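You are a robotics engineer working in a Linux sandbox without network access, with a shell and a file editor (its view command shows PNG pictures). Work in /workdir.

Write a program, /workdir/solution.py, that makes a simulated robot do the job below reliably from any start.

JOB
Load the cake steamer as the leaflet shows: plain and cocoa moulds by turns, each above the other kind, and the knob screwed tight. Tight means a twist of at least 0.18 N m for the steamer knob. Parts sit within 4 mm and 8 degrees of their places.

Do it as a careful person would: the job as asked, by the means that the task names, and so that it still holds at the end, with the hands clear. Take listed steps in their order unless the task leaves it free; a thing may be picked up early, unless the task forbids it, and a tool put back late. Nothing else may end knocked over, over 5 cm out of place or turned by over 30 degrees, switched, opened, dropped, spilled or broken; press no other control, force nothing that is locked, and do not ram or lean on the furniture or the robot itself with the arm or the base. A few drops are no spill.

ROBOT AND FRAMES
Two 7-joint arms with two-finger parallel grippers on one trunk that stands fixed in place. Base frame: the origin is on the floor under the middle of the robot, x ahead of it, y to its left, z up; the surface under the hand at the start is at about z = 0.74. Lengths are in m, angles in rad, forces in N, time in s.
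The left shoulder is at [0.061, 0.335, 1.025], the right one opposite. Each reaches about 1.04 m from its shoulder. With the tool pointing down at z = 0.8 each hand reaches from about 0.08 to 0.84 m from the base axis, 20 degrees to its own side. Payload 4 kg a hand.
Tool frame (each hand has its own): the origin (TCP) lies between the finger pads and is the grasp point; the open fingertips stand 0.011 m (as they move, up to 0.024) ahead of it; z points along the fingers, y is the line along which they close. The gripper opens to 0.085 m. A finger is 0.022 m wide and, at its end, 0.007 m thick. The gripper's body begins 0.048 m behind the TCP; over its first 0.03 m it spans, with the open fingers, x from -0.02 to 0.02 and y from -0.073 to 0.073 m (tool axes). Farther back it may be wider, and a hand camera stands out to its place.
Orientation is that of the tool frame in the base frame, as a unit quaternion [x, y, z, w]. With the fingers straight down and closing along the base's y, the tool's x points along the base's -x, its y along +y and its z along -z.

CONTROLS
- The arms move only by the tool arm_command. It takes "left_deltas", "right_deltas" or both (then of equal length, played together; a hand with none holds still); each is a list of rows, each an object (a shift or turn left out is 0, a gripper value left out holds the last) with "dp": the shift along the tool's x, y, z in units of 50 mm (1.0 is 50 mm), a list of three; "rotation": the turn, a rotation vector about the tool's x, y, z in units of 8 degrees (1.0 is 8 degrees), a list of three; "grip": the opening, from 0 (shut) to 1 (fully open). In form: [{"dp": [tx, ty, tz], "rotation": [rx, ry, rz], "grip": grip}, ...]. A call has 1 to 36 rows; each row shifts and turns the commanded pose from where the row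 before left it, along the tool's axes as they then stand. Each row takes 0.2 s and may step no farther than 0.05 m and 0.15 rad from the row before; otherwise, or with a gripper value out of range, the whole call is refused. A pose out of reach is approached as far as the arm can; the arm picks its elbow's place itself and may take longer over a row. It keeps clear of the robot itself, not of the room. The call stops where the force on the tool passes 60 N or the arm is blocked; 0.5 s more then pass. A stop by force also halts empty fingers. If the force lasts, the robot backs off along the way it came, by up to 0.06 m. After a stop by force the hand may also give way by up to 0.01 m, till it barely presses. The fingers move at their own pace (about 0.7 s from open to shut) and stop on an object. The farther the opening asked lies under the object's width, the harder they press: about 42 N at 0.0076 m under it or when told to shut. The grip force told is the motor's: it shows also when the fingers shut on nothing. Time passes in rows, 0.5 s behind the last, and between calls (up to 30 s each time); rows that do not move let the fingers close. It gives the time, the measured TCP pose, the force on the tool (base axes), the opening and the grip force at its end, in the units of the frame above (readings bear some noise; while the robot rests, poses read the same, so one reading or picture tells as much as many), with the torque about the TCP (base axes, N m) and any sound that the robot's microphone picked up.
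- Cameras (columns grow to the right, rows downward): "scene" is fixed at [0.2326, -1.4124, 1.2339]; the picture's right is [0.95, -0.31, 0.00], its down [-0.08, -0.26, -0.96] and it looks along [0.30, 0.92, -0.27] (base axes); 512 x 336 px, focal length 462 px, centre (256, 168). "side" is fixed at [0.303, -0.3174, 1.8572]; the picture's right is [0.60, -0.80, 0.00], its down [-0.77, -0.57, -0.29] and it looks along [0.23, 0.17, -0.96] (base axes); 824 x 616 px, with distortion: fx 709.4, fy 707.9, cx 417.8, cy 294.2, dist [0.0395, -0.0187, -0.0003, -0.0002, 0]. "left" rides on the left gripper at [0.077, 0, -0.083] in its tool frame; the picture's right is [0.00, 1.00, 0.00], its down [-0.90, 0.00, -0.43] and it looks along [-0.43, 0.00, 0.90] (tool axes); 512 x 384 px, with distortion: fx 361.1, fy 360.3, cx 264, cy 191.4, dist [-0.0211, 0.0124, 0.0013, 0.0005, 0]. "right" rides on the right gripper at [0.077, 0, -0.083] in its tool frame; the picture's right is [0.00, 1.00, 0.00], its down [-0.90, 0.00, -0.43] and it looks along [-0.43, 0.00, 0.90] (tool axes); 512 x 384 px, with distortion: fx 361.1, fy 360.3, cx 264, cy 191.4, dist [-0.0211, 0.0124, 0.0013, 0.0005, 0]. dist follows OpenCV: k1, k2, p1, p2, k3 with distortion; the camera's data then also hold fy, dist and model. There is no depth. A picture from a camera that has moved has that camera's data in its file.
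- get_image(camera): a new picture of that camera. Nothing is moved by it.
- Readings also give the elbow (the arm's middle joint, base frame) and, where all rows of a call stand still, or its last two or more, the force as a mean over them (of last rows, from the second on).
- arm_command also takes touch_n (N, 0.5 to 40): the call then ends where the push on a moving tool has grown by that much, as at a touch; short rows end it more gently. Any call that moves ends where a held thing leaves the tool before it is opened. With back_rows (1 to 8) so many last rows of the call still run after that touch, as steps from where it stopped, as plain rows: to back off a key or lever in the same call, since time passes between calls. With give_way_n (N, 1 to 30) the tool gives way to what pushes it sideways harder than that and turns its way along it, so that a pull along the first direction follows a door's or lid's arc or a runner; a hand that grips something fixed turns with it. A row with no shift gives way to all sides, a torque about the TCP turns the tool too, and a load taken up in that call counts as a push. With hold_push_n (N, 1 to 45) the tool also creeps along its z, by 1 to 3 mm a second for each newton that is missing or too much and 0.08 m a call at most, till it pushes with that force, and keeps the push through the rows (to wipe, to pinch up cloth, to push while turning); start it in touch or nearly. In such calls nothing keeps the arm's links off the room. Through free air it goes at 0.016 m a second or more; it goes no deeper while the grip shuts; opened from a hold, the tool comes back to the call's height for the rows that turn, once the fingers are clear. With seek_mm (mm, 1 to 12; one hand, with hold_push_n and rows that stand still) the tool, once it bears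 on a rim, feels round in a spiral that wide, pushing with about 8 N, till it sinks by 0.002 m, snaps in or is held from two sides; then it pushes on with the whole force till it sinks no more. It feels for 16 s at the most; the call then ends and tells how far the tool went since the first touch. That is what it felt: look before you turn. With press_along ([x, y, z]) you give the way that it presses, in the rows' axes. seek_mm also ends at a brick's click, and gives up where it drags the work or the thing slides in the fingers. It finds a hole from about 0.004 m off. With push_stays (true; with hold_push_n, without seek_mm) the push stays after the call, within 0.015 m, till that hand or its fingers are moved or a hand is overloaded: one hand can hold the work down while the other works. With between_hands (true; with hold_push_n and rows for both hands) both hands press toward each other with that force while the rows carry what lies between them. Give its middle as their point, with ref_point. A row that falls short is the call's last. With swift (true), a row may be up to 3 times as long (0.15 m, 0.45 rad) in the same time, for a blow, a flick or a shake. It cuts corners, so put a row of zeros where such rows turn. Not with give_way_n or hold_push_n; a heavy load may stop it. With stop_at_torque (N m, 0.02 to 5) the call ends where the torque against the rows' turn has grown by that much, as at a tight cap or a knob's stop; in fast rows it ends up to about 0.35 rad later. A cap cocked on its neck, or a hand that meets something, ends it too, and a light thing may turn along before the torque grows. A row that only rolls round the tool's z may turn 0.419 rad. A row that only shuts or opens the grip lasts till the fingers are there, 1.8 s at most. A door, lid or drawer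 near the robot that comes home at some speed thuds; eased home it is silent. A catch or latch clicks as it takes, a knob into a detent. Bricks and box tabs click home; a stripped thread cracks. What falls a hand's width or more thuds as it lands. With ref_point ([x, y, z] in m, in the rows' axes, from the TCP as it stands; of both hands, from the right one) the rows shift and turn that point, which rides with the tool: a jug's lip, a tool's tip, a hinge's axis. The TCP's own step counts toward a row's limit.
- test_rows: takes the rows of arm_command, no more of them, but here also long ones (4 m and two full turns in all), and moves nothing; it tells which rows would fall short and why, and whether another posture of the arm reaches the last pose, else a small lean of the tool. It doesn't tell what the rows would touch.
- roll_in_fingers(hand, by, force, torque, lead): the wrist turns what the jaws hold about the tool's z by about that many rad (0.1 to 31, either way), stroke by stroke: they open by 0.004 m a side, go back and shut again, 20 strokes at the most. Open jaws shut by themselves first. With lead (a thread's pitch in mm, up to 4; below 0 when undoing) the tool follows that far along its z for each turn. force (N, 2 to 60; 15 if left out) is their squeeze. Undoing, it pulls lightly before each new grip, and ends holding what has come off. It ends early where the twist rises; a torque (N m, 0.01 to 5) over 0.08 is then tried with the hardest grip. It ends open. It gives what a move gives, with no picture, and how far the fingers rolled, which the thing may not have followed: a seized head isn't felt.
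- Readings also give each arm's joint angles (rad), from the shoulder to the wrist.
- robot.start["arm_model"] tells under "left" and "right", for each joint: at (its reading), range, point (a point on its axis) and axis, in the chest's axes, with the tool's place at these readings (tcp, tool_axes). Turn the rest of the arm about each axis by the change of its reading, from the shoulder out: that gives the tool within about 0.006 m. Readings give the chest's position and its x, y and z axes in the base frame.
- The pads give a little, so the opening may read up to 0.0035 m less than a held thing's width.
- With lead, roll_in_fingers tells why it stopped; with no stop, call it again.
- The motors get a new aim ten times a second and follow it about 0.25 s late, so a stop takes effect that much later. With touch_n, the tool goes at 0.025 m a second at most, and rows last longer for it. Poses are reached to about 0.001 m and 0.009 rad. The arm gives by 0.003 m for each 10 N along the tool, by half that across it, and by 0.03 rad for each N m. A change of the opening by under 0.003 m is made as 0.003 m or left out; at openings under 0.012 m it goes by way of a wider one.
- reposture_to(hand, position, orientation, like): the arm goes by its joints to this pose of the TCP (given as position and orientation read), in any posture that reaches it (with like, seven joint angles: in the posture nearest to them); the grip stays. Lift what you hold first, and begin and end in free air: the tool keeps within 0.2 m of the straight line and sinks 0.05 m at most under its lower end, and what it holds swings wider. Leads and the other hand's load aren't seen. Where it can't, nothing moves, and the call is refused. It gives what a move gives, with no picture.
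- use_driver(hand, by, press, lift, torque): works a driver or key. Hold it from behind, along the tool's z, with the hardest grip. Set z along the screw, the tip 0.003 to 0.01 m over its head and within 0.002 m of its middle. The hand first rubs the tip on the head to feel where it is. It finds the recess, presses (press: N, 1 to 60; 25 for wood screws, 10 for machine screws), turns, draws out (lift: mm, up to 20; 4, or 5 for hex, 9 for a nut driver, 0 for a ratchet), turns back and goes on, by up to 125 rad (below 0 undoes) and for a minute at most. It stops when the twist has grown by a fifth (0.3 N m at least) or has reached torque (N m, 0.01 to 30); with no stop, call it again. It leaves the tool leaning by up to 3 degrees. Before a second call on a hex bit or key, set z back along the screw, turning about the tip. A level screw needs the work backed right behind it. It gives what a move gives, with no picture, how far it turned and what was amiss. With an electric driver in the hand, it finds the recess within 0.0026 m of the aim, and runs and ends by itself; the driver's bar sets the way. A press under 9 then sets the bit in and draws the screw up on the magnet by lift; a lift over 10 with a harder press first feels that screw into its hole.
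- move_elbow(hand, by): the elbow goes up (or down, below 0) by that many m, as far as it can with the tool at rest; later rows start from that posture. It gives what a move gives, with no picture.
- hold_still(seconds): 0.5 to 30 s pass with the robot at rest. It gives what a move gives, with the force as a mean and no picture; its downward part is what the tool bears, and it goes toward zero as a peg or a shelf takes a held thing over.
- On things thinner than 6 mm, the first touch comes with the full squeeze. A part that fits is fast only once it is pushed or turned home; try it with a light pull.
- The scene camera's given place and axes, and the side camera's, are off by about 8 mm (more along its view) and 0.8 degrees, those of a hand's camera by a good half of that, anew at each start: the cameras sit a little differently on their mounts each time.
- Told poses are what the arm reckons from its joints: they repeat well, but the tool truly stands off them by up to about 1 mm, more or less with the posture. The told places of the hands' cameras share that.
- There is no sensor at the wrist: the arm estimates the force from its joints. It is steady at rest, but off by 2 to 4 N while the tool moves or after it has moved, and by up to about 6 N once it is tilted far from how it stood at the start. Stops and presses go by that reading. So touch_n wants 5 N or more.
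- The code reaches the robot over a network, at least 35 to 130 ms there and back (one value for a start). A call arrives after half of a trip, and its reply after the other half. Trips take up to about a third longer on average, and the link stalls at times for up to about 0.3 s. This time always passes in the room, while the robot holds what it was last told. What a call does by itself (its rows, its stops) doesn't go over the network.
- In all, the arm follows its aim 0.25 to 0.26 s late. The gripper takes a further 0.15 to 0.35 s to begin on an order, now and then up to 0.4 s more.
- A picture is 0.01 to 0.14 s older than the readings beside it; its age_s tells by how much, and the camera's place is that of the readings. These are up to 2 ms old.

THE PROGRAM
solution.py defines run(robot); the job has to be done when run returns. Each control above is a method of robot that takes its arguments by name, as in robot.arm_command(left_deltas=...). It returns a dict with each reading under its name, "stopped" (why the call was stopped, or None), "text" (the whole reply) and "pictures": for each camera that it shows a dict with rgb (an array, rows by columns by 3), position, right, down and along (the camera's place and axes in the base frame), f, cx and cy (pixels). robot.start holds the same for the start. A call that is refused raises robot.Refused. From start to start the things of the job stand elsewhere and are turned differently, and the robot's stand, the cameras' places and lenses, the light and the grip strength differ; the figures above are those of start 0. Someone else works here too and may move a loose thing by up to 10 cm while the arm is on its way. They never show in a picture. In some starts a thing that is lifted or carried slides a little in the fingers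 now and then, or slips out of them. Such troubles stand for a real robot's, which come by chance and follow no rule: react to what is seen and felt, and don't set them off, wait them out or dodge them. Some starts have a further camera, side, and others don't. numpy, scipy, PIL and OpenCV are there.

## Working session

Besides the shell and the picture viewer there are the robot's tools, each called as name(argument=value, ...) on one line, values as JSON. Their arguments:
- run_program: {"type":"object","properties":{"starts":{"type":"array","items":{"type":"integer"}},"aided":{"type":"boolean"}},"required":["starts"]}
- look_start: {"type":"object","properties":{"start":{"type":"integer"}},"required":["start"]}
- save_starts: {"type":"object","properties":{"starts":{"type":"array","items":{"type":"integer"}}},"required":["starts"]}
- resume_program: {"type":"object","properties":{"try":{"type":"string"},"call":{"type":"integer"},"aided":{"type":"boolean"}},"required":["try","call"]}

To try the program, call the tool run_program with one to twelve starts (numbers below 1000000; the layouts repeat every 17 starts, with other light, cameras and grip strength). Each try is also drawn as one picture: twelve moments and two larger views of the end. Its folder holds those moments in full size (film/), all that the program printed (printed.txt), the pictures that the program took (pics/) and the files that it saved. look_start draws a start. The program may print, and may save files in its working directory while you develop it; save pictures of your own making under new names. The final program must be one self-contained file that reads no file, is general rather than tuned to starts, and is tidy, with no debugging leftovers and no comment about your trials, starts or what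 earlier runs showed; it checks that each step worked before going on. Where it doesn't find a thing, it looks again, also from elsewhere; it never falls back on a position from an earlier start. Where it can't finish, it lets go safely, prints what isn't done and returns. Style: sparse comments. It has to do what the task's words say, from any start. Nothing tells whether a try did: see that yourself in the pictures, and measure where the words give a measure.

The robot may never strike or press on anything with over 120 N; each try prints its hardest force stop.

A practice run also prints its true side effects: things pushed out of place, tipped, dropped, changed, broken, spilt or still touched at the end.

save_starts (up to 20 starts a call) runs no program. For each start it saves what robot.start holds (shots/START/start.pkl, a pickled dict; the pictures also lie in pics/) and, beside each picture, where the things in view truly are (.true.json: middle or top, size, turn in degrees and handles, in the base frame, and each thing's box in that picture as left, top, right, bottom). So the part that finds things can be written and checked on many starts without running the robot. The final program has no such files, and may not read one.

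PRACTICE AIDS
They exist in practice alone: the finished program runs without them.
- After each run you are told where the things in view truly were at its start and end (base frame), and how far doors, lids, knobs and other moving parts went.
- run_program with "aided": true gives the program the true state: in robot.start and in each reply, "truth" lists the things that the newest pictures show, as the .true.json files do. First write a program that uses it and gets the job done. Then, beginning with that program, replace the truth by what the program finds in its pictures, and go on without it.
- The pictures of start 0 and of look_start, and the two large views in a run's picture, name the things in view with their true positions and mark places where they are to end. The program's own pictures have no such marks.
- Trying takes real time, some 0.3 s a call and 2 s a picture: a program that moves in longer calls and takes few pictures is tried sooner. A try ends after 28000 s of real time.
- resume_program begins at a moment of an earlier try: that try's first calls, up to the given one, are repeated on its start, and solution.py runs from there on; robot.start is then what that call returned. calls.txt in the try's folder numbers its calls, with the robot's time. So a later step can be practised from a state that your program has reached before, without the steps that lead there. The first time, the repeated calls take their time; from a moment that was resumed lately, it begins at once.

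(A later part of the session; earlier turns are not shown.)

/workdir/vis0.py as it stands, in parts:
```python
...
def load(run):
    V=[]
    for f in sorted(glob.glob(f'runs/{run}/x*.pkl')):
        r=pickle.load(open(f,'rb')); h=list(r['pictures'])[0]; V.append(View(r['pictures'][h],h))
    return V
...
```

View /workdir/runs/034_start234/film.png

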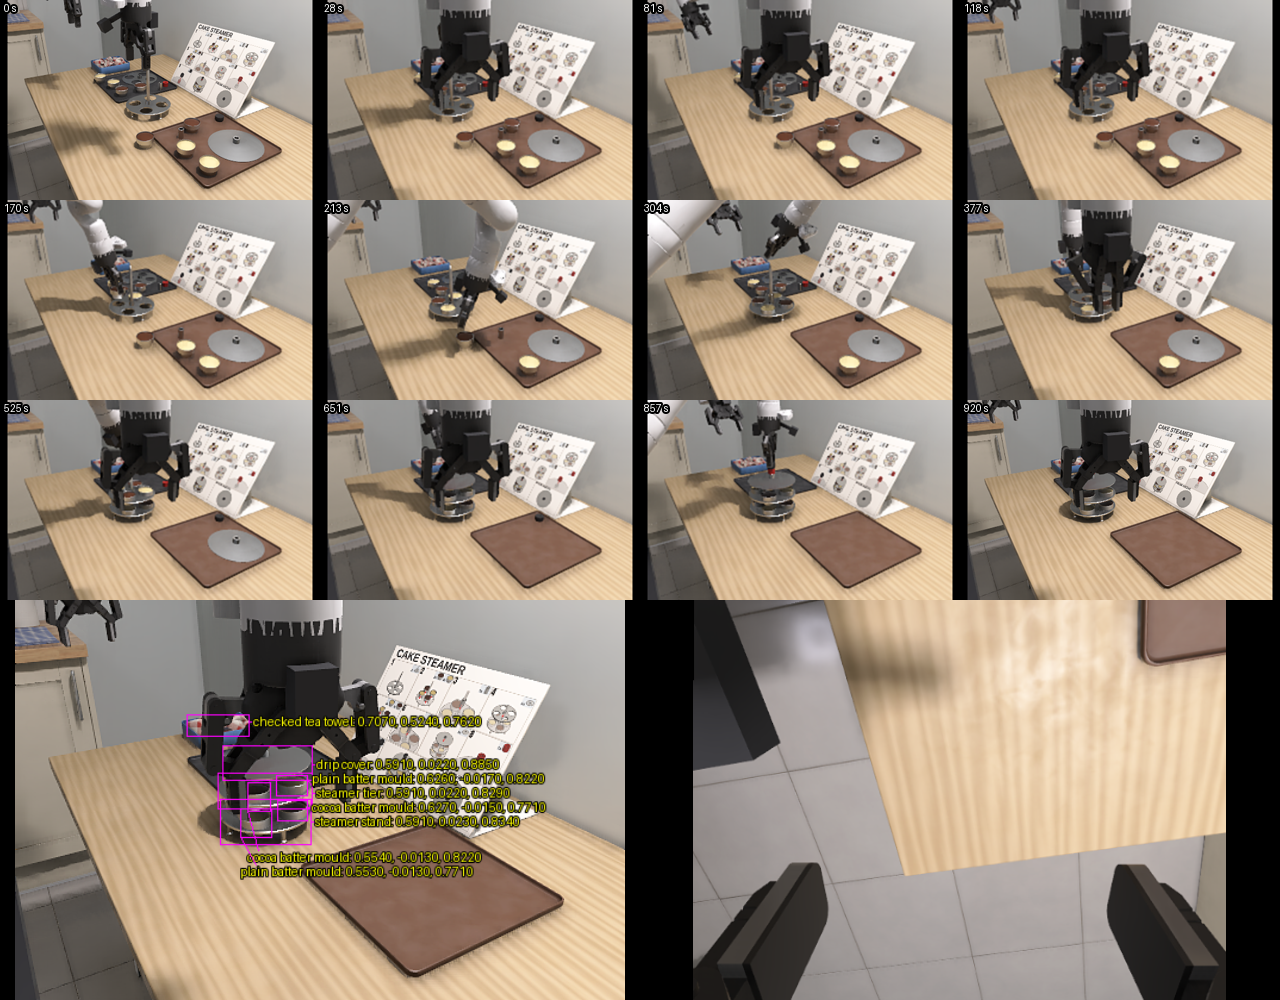

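```bash
cd /workdir && cat runs/034_start235/pics/005_left.json | head -c 600; echo; cat > t61.py <<'E'
import json,glob,sys,numpy as np
for s in sys.argv[1:]:
    T={int(l.split()[0]):float(l.split()[1]) for l in open(f'runs/034_start{s}/calls.txt')}
    print('==',s)
    out=[]
    for f in sorted(glob.glob(f'runs/034_start{s}/pics/*.json')):
        n,c=f.split('/')[-1][:-5].split('_');n=int(n)
        if n==0: continue
        j=json.load(open(f));j=j.get('camera',j) if isinstance(j.get('camera'),dict) else j
        r,d,a,p=(np.array(j[k]) for k in('right','down','along','position'))
        x=-.903*d-.43*a;z=-.43*d+.903*a;tcp=p-.077*x+.083*z
        out.append(f'{n}{c[0]}({tcp[0]:.2f},{tcp[1]:.2f},{tcp[2]:.2f} h{np.degrees(np.arctan2(-r[0],r[1])):.0f})')
    print(' '.join(out[26:]))
E
python3 t61.py 235
```

```text
{"position": [0.6063, -0.1231, 1.1589], "right": [-0.9972, -0.0753, -0.0005], "down": [-0.074, 0.9798, 0.1854], "along": [-0.0134, 0.1849, -0.9827], "f": 361.1, "cx": 264.0, "cy": 191.4, "fy": 360.3, "dist": [-0.0211, 0.0124, 0.0013, 0.0005, 0], "model": "radial", "age_s": 0.114}
== 235
72r(0.50,-0.16,0.95 h-85) 76l(0.61,-0.03,0.99 h105) 80l(0.57,0.31,0.84 h80) 88l(0.66,-0.03,0.84 h80) 89l(0.66,-0.03,0.84 h80) 93l(0.66,-0.03,0.80 h80) 99l(0.62,-0.03,0.99 h84) 103l(0.66,0.10,0.84 h170) 111l(0.59,-0.02,0.84 h170) 112l(0.59,-0.02,0.84 h170) 115l(0.59,-0.02,0.80 h170) 122l(0.59,-0.06,0.99 h174) 127r(0.58,-0.45,0.84 h-100) 137r(0.62,-0.07,1.01 h-64) 139r(0.63,-0.09,0.99 h-64) 142l(0.56,0.17,1.01 h-75) 144r(0.56,-0.29,1.01 h75) 148l(0.72,0.04,0.95 h93) 150l(0.72,0.17,0.95 h93) 152l(0.71,0.30,0.95 h104) 154l(0.71,0.42,0.95 h114) 157l(0.49,0.42,0.95 h117) 159l(0.49,0.30,0.95 h102) 161l(0.50,0.17,0.95 h86) 163l(0.51,0.04,0.95 h73) 166r(0.72,-0.16,0.95 h-93) 169r(0.71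,-0.29,0.95 h-104) 171r(0.70,-0.42,0.95 h-115) 173r(0.70,-0.54,0.95 h-125) 175r(0.48,-0.53,0.95 h-132) 177r(0.48,-0.42,0.95 h-117) 179r(0.49,-0.29,0.95 h-101) 181r(0.50,-0.16,0.95 h-85) 185r(0.57,-0.45,0.84 h-100) 193r(0.58,-0.10,0.84 h-100) 194r(0.58,-0.10,0.84 h-100) 197r(0.58,-0.10,0.80 h-100) 203r(0.61,-0.09,0.99 h-104) 207r(0.55,0.13,0.84 h130) 214r(0.65,-0.10,0.84 h130) 215r(0.65,-0.10,0.84 h130) 219r(0.65,-0.10,0.80 h130) 225r(0.60,-0.03,0.99 h126) 227r(0.60,-0.03,0.99 h126) 230r(0.73,-0.24,0.84 h90) 238r(0.62,-0.07,0.98 h90) 240l(0.56,0.17,1.01 h-75) 252l(0.56,0.17,1.01 h-75) 255l(0.59,-0.08,0.99 h-145) 258l(0.71,0.25,0.83 h50) 266l(0.62,-0.07,0.97 h43) 268r(0.56,-0.29,1.01 h75) 279l(0.63,-0.03,0.99 h75) 283l(0.56,0.23,0.84 h90) 290l(0.59,-0.02,0.89 h90) 291l(0.59,-0.02,0.89 h90) 294l(0.59,-0.02,0.85 h90) 300l(0.62,-0.03,0.99 h94) 305r(0.55,-0.24,0.84 h-110) 312r(0.58,-0.10,0.89 h-110) 313r(0.58,-0.10,0.90 h-110) 316r(0.58,-0.10,0.85 h-110) 322r(0.60,-0.09,0.99 h-114) 326r(0.55,-0.34,0.84 h-30) 333r(0.65,-0.11,0.89 h-20) 334r(0.65,-0.11,0.89 h-20) 337r(0.65,-0.11,0.85 h-20) 343r(0.63,-0.09,0.99 h-64) 348r(0.65,-0.25,0.84 h50) 355r(0.66,-0.03,0.89 h50) 356r(0.66,-0.03,0.89 h50) 359r(0.66,-0.03,0.85 h50) 365r(0.61,-0.03,0.99 h116) 370l(0.62,-0.06,0.99 h100) 373l(0.72,0.12,0.84 h100) 380l(0.62,-0.06,0.98 h100) 382r(0.56,-0.29,1.02 h75) 392r(0.56,-0.29,1.02 h75) 396r(0.62,-0.06,0.99 h110) 400r(0.72,-0.38,0.84 h110) 407r(0.62,-0.06,0.98 h110) 409l(0.56,0.16,1.01 h-75) 420r(0.61,-0.03,0.99 h116) 424l(0.62,-0.06,0.98 h120) 427l(0.78,0.10,0.83 h120) 434l(0.62,-0.06,0.97 h120) 437r(0.56,-0.30,1.02 h75) 447l(0.60,-0.04,0.99 h125) 451r(0.62,-0.06,0.98 h-150) 454r(0.79,-0.23,0.83 h-150) 464r(0.62,-0.07,1.15 h-94) 466r(0.62,-0.10,0.99 h-94) 468l(0.56,0.17,1.01 h-75) 470r(0.56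,-0.29,1.02 h75) 473l(0.72,0.04,0.95 h94) 475l(0.72,0.17,0.95 h94) 478l(0.71,0.30,0.95 h104) 480l(0.71,0.42,0.95 h115) 482l(0.49,0.42,0.95 h117) 484l(0.50,0.30,0.95 h101) 486l(0.50,0.17,0.95 h86) 488l(0.51,0.04,0.95 h73) 491r(0.72,-0.17,0.95 h-93) 493r(0.71,-0.29,0.95 h-104) 495r(0.71,-0.42,0.95 h-115) 497r(0.70,-0.54,0.95 h-125) 499r(0.48,-0.54,0.95 h-132) 501r(0.48,-0.42,0.95 h-117) 503r(0.49,-0.29,0.95 h-101) 505r(0.50,-0.17,0.95 h-85) 508r(0.62,-0.07,0.98 h-110) 511r(0.77,-0.23,0.83 h-110) 519r(0.62,-0.06,0.97 h-110) 521l(0.56,0.17,1.01 h-75) 527r(0.62,-0.06,0.97 h-110) 529l(0.56,0.17,1.01 h-75) 561r(0.59,-0.05,0.99 h166) 563r(0.59,-0.06,0.99 h166) 573l(0.56,0.17,1.01 h-75) 579l(0.56,0.17,1.01 h-75) 586l(0.56,0.17,1.01 h-75) 592l(0.56,0.17,1.01 h-75) 598l(0.56,0.17,1.01 h-75) 605l(0.56,0.17,1.01 h-75) 611l(0.56,0.16,1.01 h-75) 613l(0.56,0.17,1.01 h-75) 615l(0.56,0.16,1.01 h-75) 617l(0.56,0.17,1.01 h-75) 619l(0.56,0.17,1.01 h-75) 621l(0.56,0.16,1.01 h-75) 623l(0.56,0.17,1.01 h-75) 629l(0.56,0.16,1.01 h-75) 631l(0.56,0.16,1.01 h-75) 634l(0.56,0.17,1.01 h-75) 636l(0.56,0.17,1.01 h-75) 638l(0.56,0.17,1.01 h-75) 640l(0.56,0.17,1.01 h-75) 642l(0.56,0.17,1.01 h-75) 644l(0.56,0.16,1.01 h-75) 646l(0.56,0.16,1.01 h-75) 648l(0.56,0.16,1.01 h-75) 650l(0.56,0.16,1.01 h-75) 652l(0.56,0.16,1.01 h-75) 658r(0.62,-0.10,0.99 h-84)
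```

```bash
cd /workdir && cat > t62.py <<'E'
import json,glob,sys,numpy as np
for s in range(224,236):
    L=[]
    for f in sorted(glob.glob(f'runs/034_start{s}/pics/*.json')):
        n,c=f.split('/')[-1][:-5].split('_');n=int(n)
        if n==0: continue
        j=json.load(open(f));r,d,a,p=(np.array(j[k]) for k in('right','down','along','position'))
        x=-.903*d-.43*a;z=-.43*d+.903*a;L.append((n,c,p-.077*x+.083*z,np.degrees(np.arctan2(-r[0],r[1]))))
    sv=[abs(t[2][2]-.95)<.006 for t in L]
    starts=[i for i in range(len(L)-8) if all(sv[i:i+8]) and not sv[i-1]]
    fmt=lambda t:f'{t[0]}{t[1][0]}({t[2][0]:.3f},{t[2][1]:.3f},{t[2][2]:.2f})'
    print('==',s,'looks',len(L),'first survey after',starts[0],'looks')
    for i in starts[1:]:
        e=i
        while sv[e]: e+=1
        print('   before',*map(fmt,L[i-7:i]),'| n',e-i,'| after',*map(fmt,L[e:e+3]))
E
python3 t62.py
```

```text
== 224 looks 143 first survey after 11 looks
   before 170r(0.633,-0.049,0.99) 172r(0.634,-0.048,0.99) 176r(0.674,-0.253,0.84) 183r(0.656,-0.084,0.98) 186l(0.589,0.153,1.01) 197l(0.590,0.153,1.01) 203r(0.655,-0.085,1.02) | n 16 | after 244l(0.650,-0.044,0.99) 247l(0.670,0.250,0.83) 255l(0.643,-0.076,0.97)
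== 225 looks 145 first survey after 11 looks
   before 352r(0.766,-0.381,0.84) 360r(0.668,-0.057,0.98) 362l(0.606,0.167,1.01) 373r(0.647,-0.038,0.99) 377l(0.667,-0.061,0.98) 380l(0.826,0.117,0.83) 385r(0.665,-0.068,1.15) | n 16 | after 425l(0.669,-0.056,0.99) 428l(0.831,0.219,0.83) 436l(0.667,-0.057,0.97)
== 226 looks 129 first survey after 11 looks
== 227 looks 125 first survey after 11 looks
== 228 looks 147 first survey after 11 looks
   before 158r(0.573,-0.099,0.84) 159r(0.573,-0.100,0.84) 162r(0.572,-0.100,0.80) 168r(0.520,-0.032,0.99) 171r(0.520,-0.032,0.99) 174r(0.672,0.106,0.84) 180r(0.545,-0.067,1.01) | n 16 | after 222l(0.535,-0.026,0.99) 225l(0.726,0.144,0.84) 232l(0.533,-0.061,0.98)
== 229 looks 127 first survey after 11 looks
== 230 looks 182 first survey after 11 looks
   before 308r(0.684,-0.010,0.85) 314r(0.633,-0.022,0.99) 318r(0.650,-0.056,0.99) 321r(0.706,-0.239,0.84) 330r(0.650,-0.057,1.09) 332l(0.591,0.181,1.01) 335r(0.592,-0.280,1.01) | n 46 | after 442r(0.705,-0.230,0.83) 449r(0.427,-0.209,0.83) 460l(0.654,-0.044,0.99)
== 231 looks 125 first survey after 11 looks
== 232 looks 158 first survey after 11 looks
   before 231r(0.556,-0.321,1.01) 243l(0.627,-0.059,0.99) 246l(0.509,0.235,0.84) 257r(0.618,-0.100,1.09) 261l(0.609,-0.060,0.99) 264r(0.557,-0.322,1.01) 266l(0.554,0.139,1.01) | n 16 | after 305r(0.514,-0.344,0.84) 313r(0.579,-0.054,0.89) 314r(0.579,-0.054,0.89)
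== 233 looks 129 first survey after 11 looks
== 234 looks 129 first survey after 11 looks
== 235 looks 170 first survey after 11 looks
   before 115l(0.587,-0.021,0.80) 122l(0.587,-0.058,0.99) 127r(0.578,-0.446,0.84) 137r(0.624,-0.070,1.01) 139r(0.632,-0.092,0.99) 142l(0.556,0.167,1.01) 144r(0.558,-0.291,1.01) | n 16 | after 185r(0.569,-0.447,0.84) 193r(0.576,-0.097,0.84) 194r(0.576,-0.097,0.84)
   before 447l(0.604,-0.036,0.99) 451r(0.621,-0.062,0.98) 454r(0.787,-0.232,0.83) 464r(0.619,-0.071,1.15) 466r(0.616,-0.097,0.99) 468l(0.558,0.166,1.01) 470r(0.558,-0.294,1.02) | n 16 | after 508r(0.618,-0.065,0.98) 511r(0.770,-0.229,0.83) 519r(0.617,-0.065,0.97)
```

```bash
cd /workdir && cat > t63.py <<'E'
import cv2,glob,numpy as np,sys
def sheet(items,out,cols=4):
    ims=[]
    for s,n in items:
        f=glob.glob(f'runs/034_start{s}/pics/{n:03d}_*.png')[0];im=cv2.resize(cv2.imread(f),(448,336))
        cv2.putText(im,f'{s} {f.split("/")[-1][:-4]}',(5,18),0,.6,(0,255,255),2);ims.append(im)
    while len(ims)%cols: ims.append(0*ims[0])
    cv2.imwrite(out,np.vstack([np.hstack(ims[i:i+cols]) for i in range(0,len(ims),cols)]))
sheet([(224,183),(224,186),(224,197),(224,203),(225,380),(225,428),(228,174),(228,225),(230,321),(230,442),(235,454),(235,511),(235,127),(235,185),(232,246),(232,257)],'chk1.png')
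E
python3 t63.py; sed -n 180,200p runs/034_start224/calls.txt | tr '\n' ';'; python3 t61.py 232 233 | tr ' ' '\n' | grep -v "0.95" | tr '\n' ' ' | cut -c1-5200
```

```text
180 331.7 s arm_command;181 331.8 s get_image;182 334.6 s arm_command;183 334.7 s get_image;184 336.1 s arm_command;185 336.2 s get_image;186 338.5 s arm_command;187 338.6 s get_image;188 340.1 s arm_command;189 340.2 s get_image;190 344.1 s arm_command;191 347.9 s arm_command;192 348.0 s get_image;193 350.2 s arm_command;194 350.3 s get_image;195 351.9 s arm_command;196 352.0 s get_image;197 353.6 s arm_command;198 353.7 s get_image;199 356.4 s arm_command;200 356.6 s get_image;== 232 h-88) 75l(0.61,-0.06,0.99 h103) 79l(0.51,0.32,0.84 h90) 88l(0.65,-0.05,0.84 h90) 89l(0.65,-0.05,0.84 h90) 92l(0.65,-0.05,0.80 h90) 99l(0.62,-0.06,0.99 h93) 103l(0.74,-0.02,0.83 h120) 111l(0.51,0.33,0.83 h100) 123r(0.59,0.14,0.84 h-170) 131r(0.58,-0.05,0.84 h180) 132r(0.58,-0.05,0.85 h-180) 136r(0.58,-0.05,0.80 h-180) 142r(0.58,-0.09,0.99 h-176) 146r(0.51,-0.44,0.84 h-90) 154r(0.58,-0.13,0.84 h-90) 155r(0.58,-0.13,0.84 h-90) 158r(0.58,-0.13,0.80 h-90) 165r(0.62,-0.12,0.99 h-86) 168r(0.60,-0.25,0.84 h140) 176r(0.66,-0.13,0.84 h140) 177r(0.66,-0.13,0.84 h140) 180r(0.66,-0.13,0.80 h140) 187r(0.59,-0.07,0.99 h144) 189r(0.59,-0.07,0.99 h144) 192r(0.69,-0.23,0.84 h100) 200r(0.62,-0.10,0.98 h100) 203l(0.56,0.14,1.01 h-75) 213l(0.56,0.14,1.01 h-75) 218l(0.59,-0.10,0.99 h-158) 221l(0.67,0.28,0.83 h100) 229l(0.61,-0.09,0.97 h16) 231r(0.56,-0.32,1.01 h75) 243l(0.63,-0.06,0.99 h72) 246l(0.51,0.23,0.84 h100) 257r(0.62,-0.10,1.09 h-76) 261l(0.61,-0.06,0.99 h102) 264r(0.56,-0.32,1.01 h75) 266l(0.55,0.14,1.01 h-75) h102) h91) h102) h112) h113) h98) h83) h71) h-95) h-106) h-118) h-127) h-135) h-121) h-104) h-88) 305r(0.51,-0.34,0.84 h170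) 313r(0.58,-0.05,0.89 h170) 314r(0.58,-0.05,0.89 h170) 317r(0.58,-0.05,0.85 h170) 323r(0.58,-0.09,0.99 h174) 326r(0.51,-0.25,0.84 h-100) 334r(0.58,-0.13,0.89 h-100) 335r(0.58,-0.13,0.89 h-100) 338r(0.58,-0.13,0.85 h-100) 344r(0.61,-0.12,0.99 h-96) 347r(0.51,0.23,0.84 h-70) 355r(0.65,-0.13,0.90 h-40) 356r(0.65,-0.13,0.90 h-40) 359r(0.66,-0.13,0.85 h-40) 365r(0.63,-0.12,0.99 h-56) 369r(0.49,0.15,0.84 h80) 376r(0.65,-0.05,0.90 h50) 377r(0.65,-0.05,0.90 h50) 380r(0.65,-0.05,0.85 h50) 386r(0.61,-0.06,0.99 h104) 391l(0.62,-0.09,0.99 h100) 394l(0.66,0.14,0.84 h100) 401l(0.62,-0.08,0.98 h100) 403r(0.56,-0.32,1.01 h75) 413r(0.56,-0.32,1.01 h75) 417r(0.62,-0.09,0.99 h100) 420r(0.67,-0.38,0.84 h100) 428r(0.62,-0.09,0.98 h100) 430l(0.55,0.14,1.01 h-75) 441r(0.61,-0.06,0.99 h104) 445l(0.62,-0.09,0.98 h100) 448l(0.51,0.33,0.83 h100) 455l(0.62,-0.09,0.97 h100) 457r(0.56,-0.32,1.01 h75) 468l(0.61,-0.06,0.99 h102) 472r(0.62,-0.09,0.98 h-130) 475r(0.73,-0.24,0.83 h-130) 483r(0.62,-0.09,0.97 h-130) 485l(0.56,0.14,1.01 h-75) 490r(0.62,-0.09,0.97 h-130) 492l(0.56,0.14,1.01 h-75) 518r(0.59,-0.08,0.99 h154) 520r(0.59,-0.08,0.99 h154) 530l(0.56,0.14,1.02 h-75) 536l(0.56,0.14,1.02 h-75) 543l(0.56,0.14,1.02 h-75) 549l(0.56,0.14,1.02 h-75) 555l(0.56,0.14,1.02 h-75) 562l(0.56,0.14,1.02 h-75) 568l(0.56,0.14,1.02 h-75) 570l(0.56,0.14,1.02 h-75) 572l(0.56,0.14,1.02 h-75) 574l(0.56,0.14,1.02 h-75) 576l(0.56,0.14,1.02 h-75) 578l(0.56,0.14,1.02 h-75) 580l(0.56,0.14,1.02 h-75) 587l(0.56,0.14,1.02 h-75) 589l(0.56,0.14,1.02 h-75) 591l(0.56,0.14,1.02 h-75) 593l(0.56,0.14,1.02 h-75) 595l(0.56,0.14,1.02 h-75) 597l(0.56,0.14,1.02 h-75) 599l(0.56,0.14,1.02 h-75) 601l(0.56,0.14,1.02 h-75) 603l(0.56,0.14,1.02 h-75) 605l(0.56,0.14,1.02 h-75) 607l(0.56,0.14,1.02 h-75) 609l(0.56,0.14,1.02 h-75) 611l(0.56,0.14,1.02 h-75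) 613l(0.56,0.14,1.02 h-75) 615l(0.56,0.14,1.02 h-75) 617l(0.56,0.14,1.02 h-75) 619l(0.56,0.14,1.02 h-75) 621l(0.56,0.14,1.02 h-75) 623l(0.56,0.14,1.02 h-75) 625l(0.56,0.14,1.02 h-75) 631r(0.59,-0.11,0.99 h-146) == 233 h-80) 74l(0.62,0.02,0.99 h98) 78l(0.52,0.27,0.84 h80) 86l(0.67,0.02,0.84 h80) 87l(0.67,0.02,0.84 h80) 91l(0.67,0.02,0.80 h80) 98l(0.63,0.02,0.99 h79) 103r(0.62,0.15,0.84 h-170) 111r(0.59,0.03,0.84 h170) 112r(0.59,0.03,0.84 h170) 116r(0.59,0.03,0.80 h170) 123r(0.59,-0.01,0.99 h170) 126r(0.49,-0.41,0.84 h-100) 134r(0.58,-0.05,0.84 h-100) 135r(0.58,-0.05,0.84 h-100) 139r(0.58,-0.04,0.80 h-100) 145r(0.62,-0.04,0.99 h-100) 149r(0.60,-0.20,0.84 h130) 156r(0.66,-0.05,0.84 h130) 157r(0.66,-0.05,0.84 h130) 161r(0.66,-0.05,0.80 h130) 167r(0.60,0.01,0.99 h130) 169r(0.60,0.01,0.99 h130) 173r(0.68,-0.23,0.84 h110) 180r(0.63,-0.02,0.98 h110) 183l(0.56,0.22,1.01 h-75) 191r(0.63,-0.02,0.98 h110) 193l(0.56,0.22,1.01 h-75) 228l(0.56,0.22,1.01 h-74) 230r(0.56,-0.24,1.02 h75) 234l(0.60,-0.04,0.99 h-132) 237l(0.66,0.30,0.83 h60) 245l(0.62,-0.02,0.97 h54) 247r(0.57,-0.25,1.01 h75) 259l(0.64,0.01,0.99 h68) 263l(0.51,0.35,0.84 h100) 270l(0.59,0.02,0.89 h100) 271l(0.59,0.02,0.89 h100) 274l(0.59,0.02,0.85 h100) 280l(0.62,0.01,0.99 h98) 285r(0.52,-0.18,0.84 h-110) 292r(0.58,-0.05,0.89 h-110) 293r(0.58,-0.06,0.89 h-110) 296r(0.58,-0.05,0.85 h-110) 303r(0.61,-0.05,0.99 h-110) 306r(0.50,-0.29,0.84 h-30) 313r(0.66,-0.06,0.89 h-20) 314r(0.66,-0.06,0.89 h-20) 317r(0.66,-0.06,0.85 h-20) 324r(0.64,-0.05,0.99 h-71) 329l(0.52,0.17,0.84 h40) 336l(0.67,0.01,0.90 h40) 337l(0.67,0.01,0.90 h40) 341l(0.67,0.01,0.85 h40) 347l(0.64,0.01,0.99 h68) 350l(0.63,-0.01,0.99 h70) 353l(0.68,0.16,0.84 h70) 360l(0.63,-0.01,0.98 h70) 363r(0.57,-0.25,1.01 h75) 372r(0.57,-0.25,1.01 h75) 377r(0.62,-0.02,0.99 h130)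 380r(0.67,-0.33,0.84 h130) 387r(0.62,-0.02,0.98 h130) 389l(0.56,0.21,1.01 h-75) 400r(0.60,0.01,0.99 h129) 404l(0.63,-0.02,0.98 h100) 407l(0.73,0.17,0.83 h100) 415l(0.63,-0.02,0.97 h100) 417r(0.57,-0.25,1.02 h75) 427l(0.62,0.01,0.99 h98) 432r(0.62,-0.02,0.98 h-130) 435r(0.73,-0.19,0.83 h-130) 442r(0.62,-0.02,0.97 h-130) 444l(0.56,0.21,1.01 h-75) 460r(0.60,-0.00,0.99 h150) 462r(0.60,-0.00,0.99 h149) 473l(0.56,0.21,1.01 h-75) 479l(0.56,0.21,1.01 h-75
```

View /workdir/chk1.png

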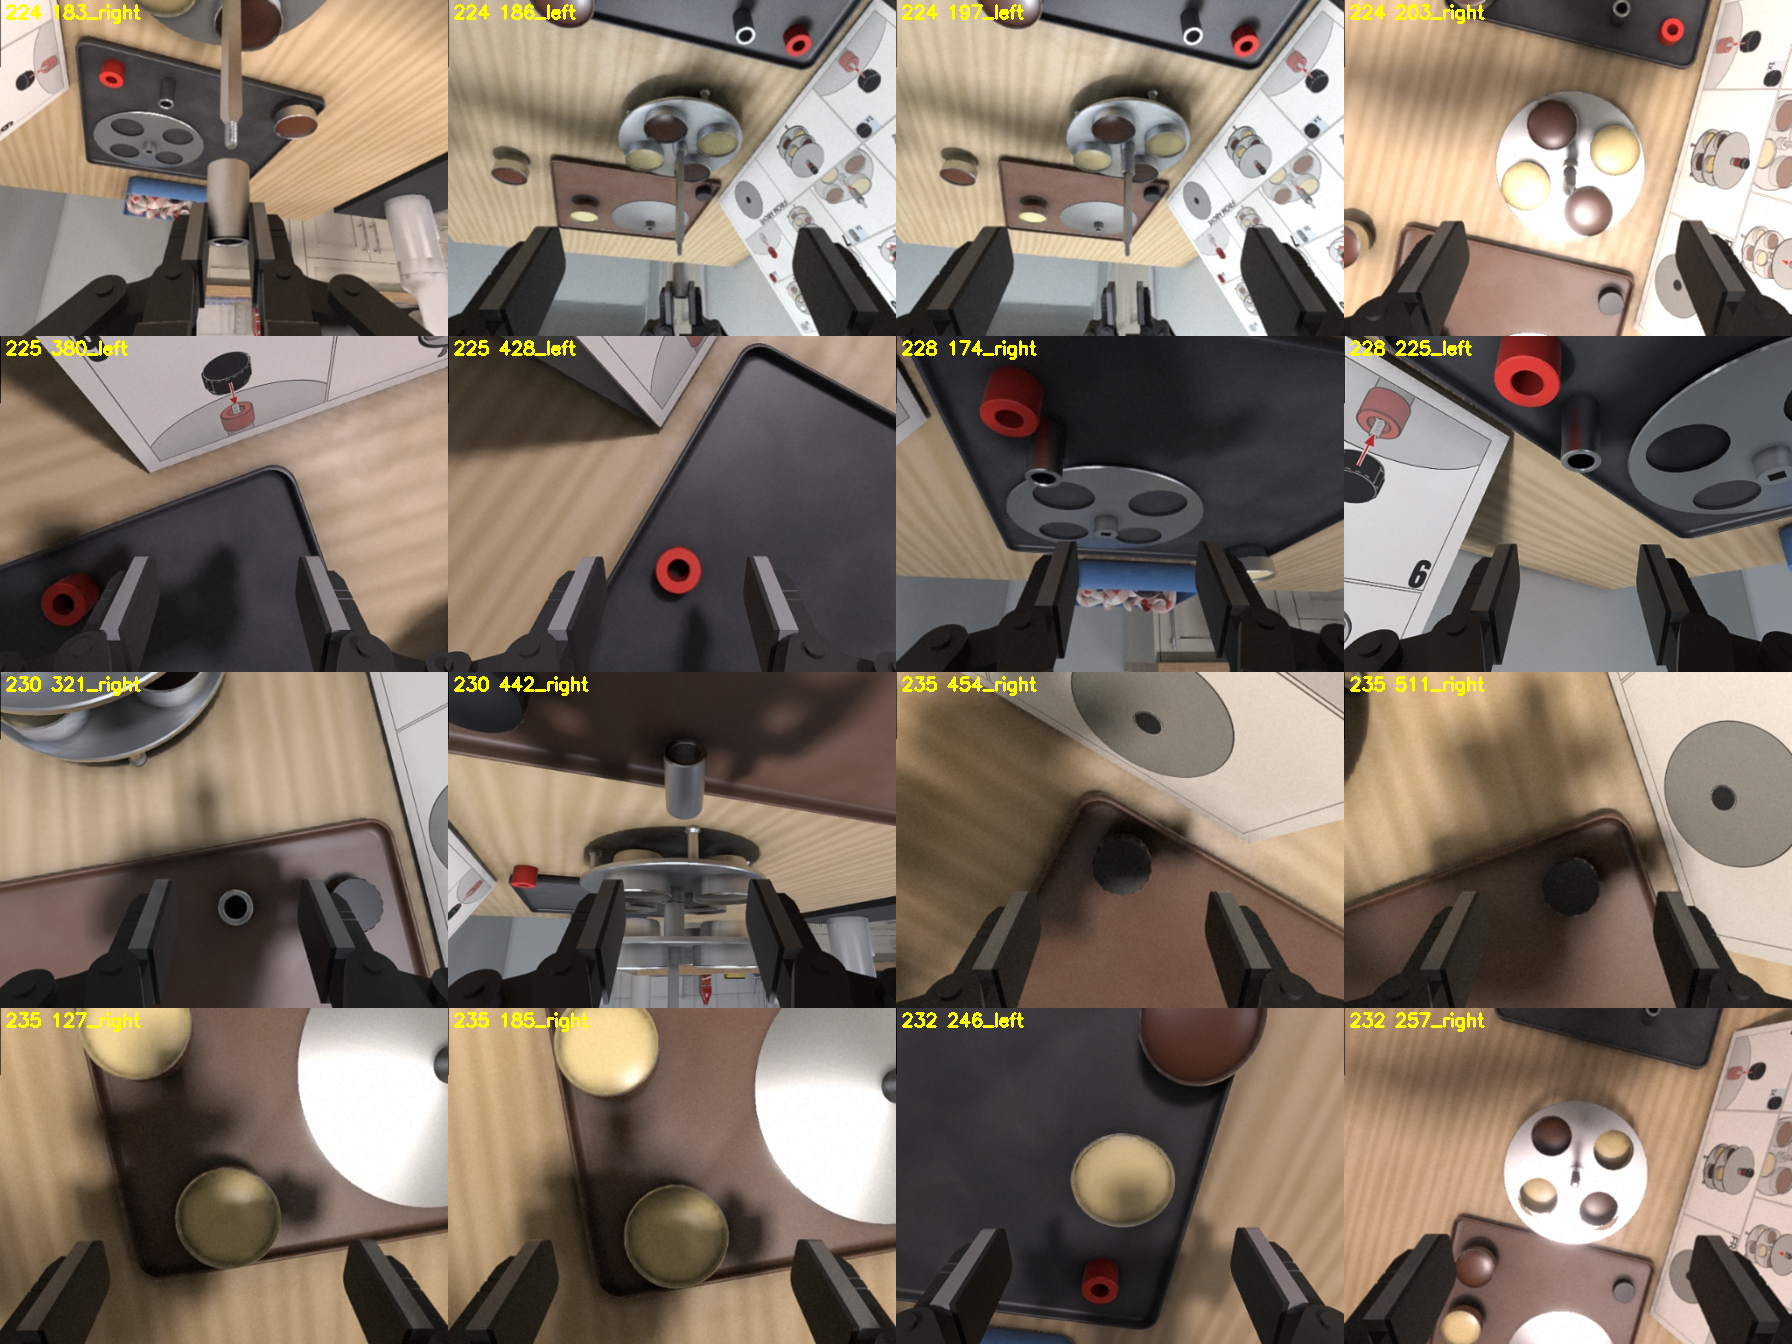

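```bash
cd /workdir && python3 - <<'E'
import cv2,glob,numpy as np
def im(f,t):
    i=cv2.resize(cv2.imread(f),(640,480));cv2.putText(i,t,(5,18),0,.6,(0,255,255),2);return i
P='runs/034_start%d/pics/'
last=lambda s:sorted(glob.glob(P%s+'*_left.png'))[-1]
a=[im(P%233+'183_left.png','233 before'),im(P%233+'228_left.png','233 after'),im(P%233+'230_right.png','233 after, right')]
b=[im(last(233),'233 end'),im(last(235),'235 end'),im(last(230),'230 end')]
cv2.imwrite('chk2.png',np.vstack([np.hstack(a),np.hstack(b)]))
E
md5sum solution.py runs/034_start235/solution.py; grep -n "#" solution.py | cut -c1-140
```

```text
3c46bc305261098b6df2b4a39536e3eb  solution.py
3c46bc305261098b6df2b4a39536e3eb  runs/034_start235/solution.py
19:# Sizes in m. A solid is a cylinder with round holes (x, y, radius); a rough one shows no true edge.
21:# hold: the height of the fingertips over the part's foot; leans: of the hand, in degrees.
30:# A fallen mould or knob also shows the edge of its foot.
44:# The leaflet's steps: what goes in, the height of its foot over the stand's, and into which hole.
137:# A tool pose is [x, y, z, heading, lean]. The fingers close level; they lean from straight
138:# down toward the heading, which counts whole turns.
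233:                over = 7 * over  # the height of a plate is known well
294:        # A wrist that comes near straight may flip over.
314:            # The arm yields under a load, so only in free air does its pose tell where it was sent.
342:            # Joint friction can pass for a touch, so a touch only counts when it repeats.
593:            # Near its two ends a route needs no more room than those ends have.
870:            # An edge that runs on straight belongs to something else.
891:    # The tier looks much the same but lies lower.
1045:# Where to look for loose parts: ahead of the robot, aside from the stand, and the camera's lean and roll.
1051:# Offsets at which to try a part that doesn't go in, with a fresh look before each group.
1158:        # From above, the rod hides a spacer, and a cocked mould looks much like a seated one.
1223:        # A part that has left the fingers may be in its seat after all.
1391:        # Each arm stands a little off its told pose, so the one that works does the measuring.
1446:                # Joint friction can pass for a twist, so the count of turns has to agree.
```

View /workdir/chk2.png

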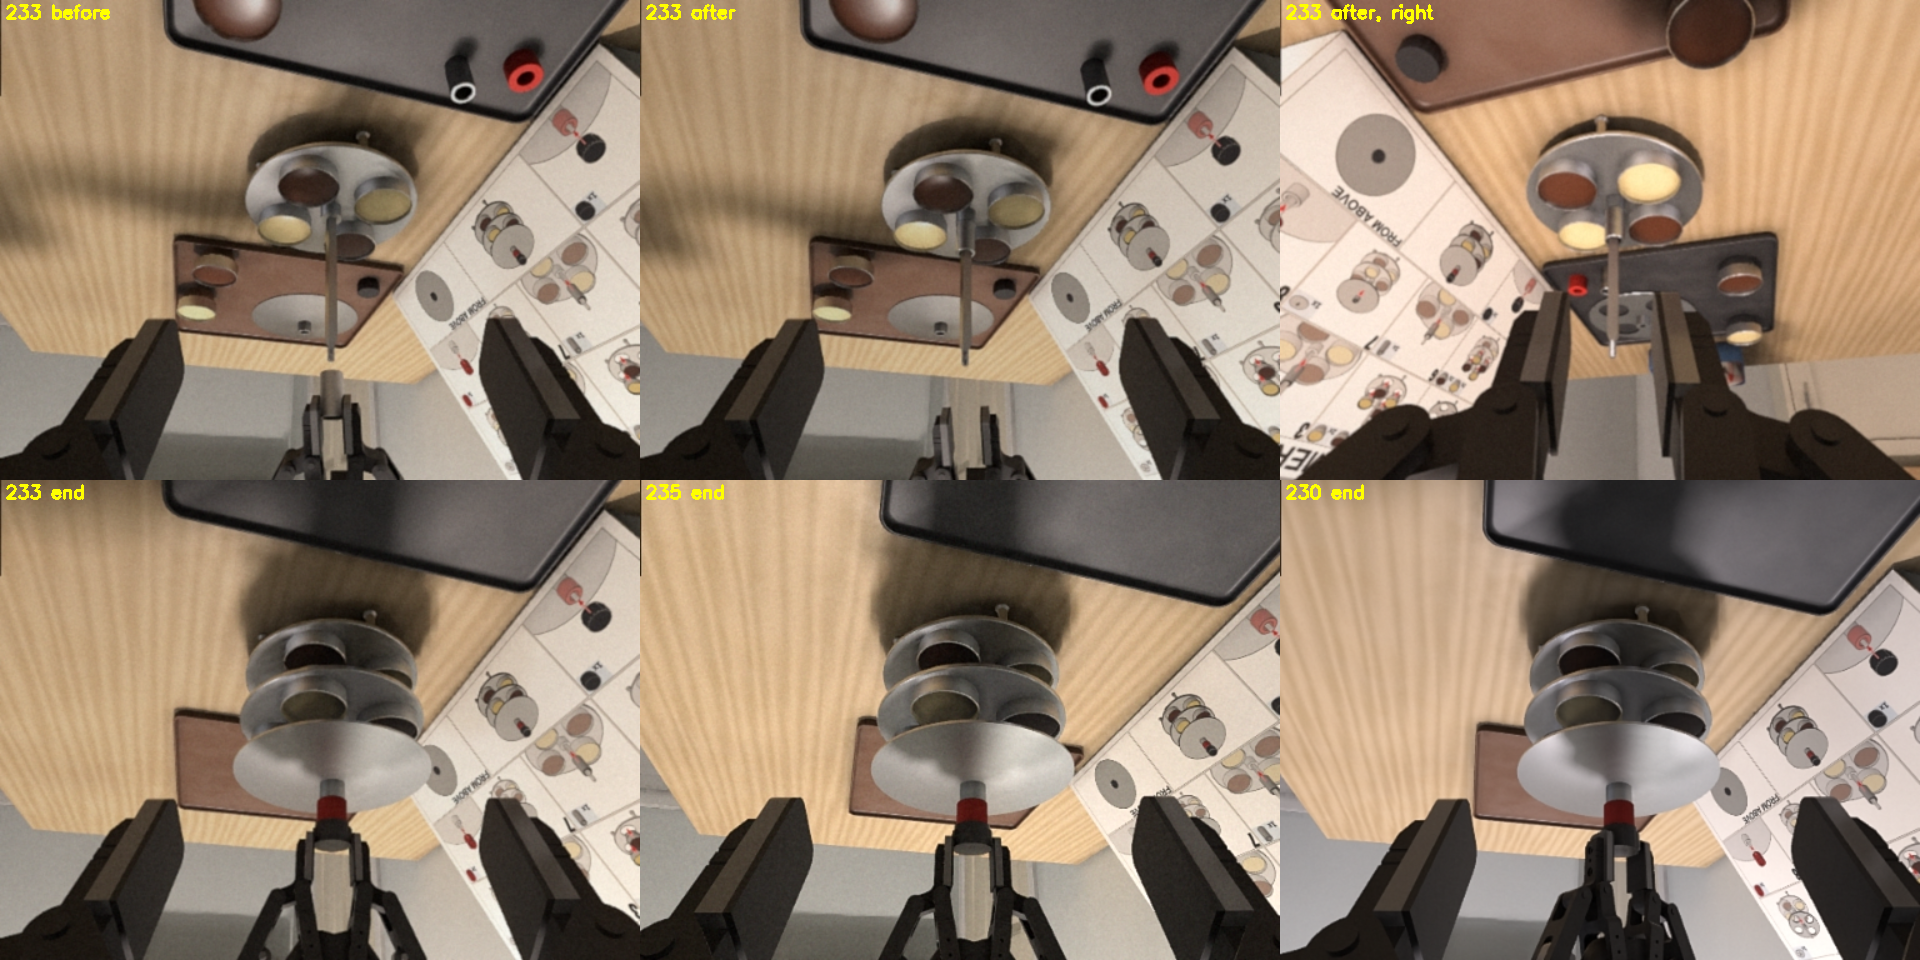

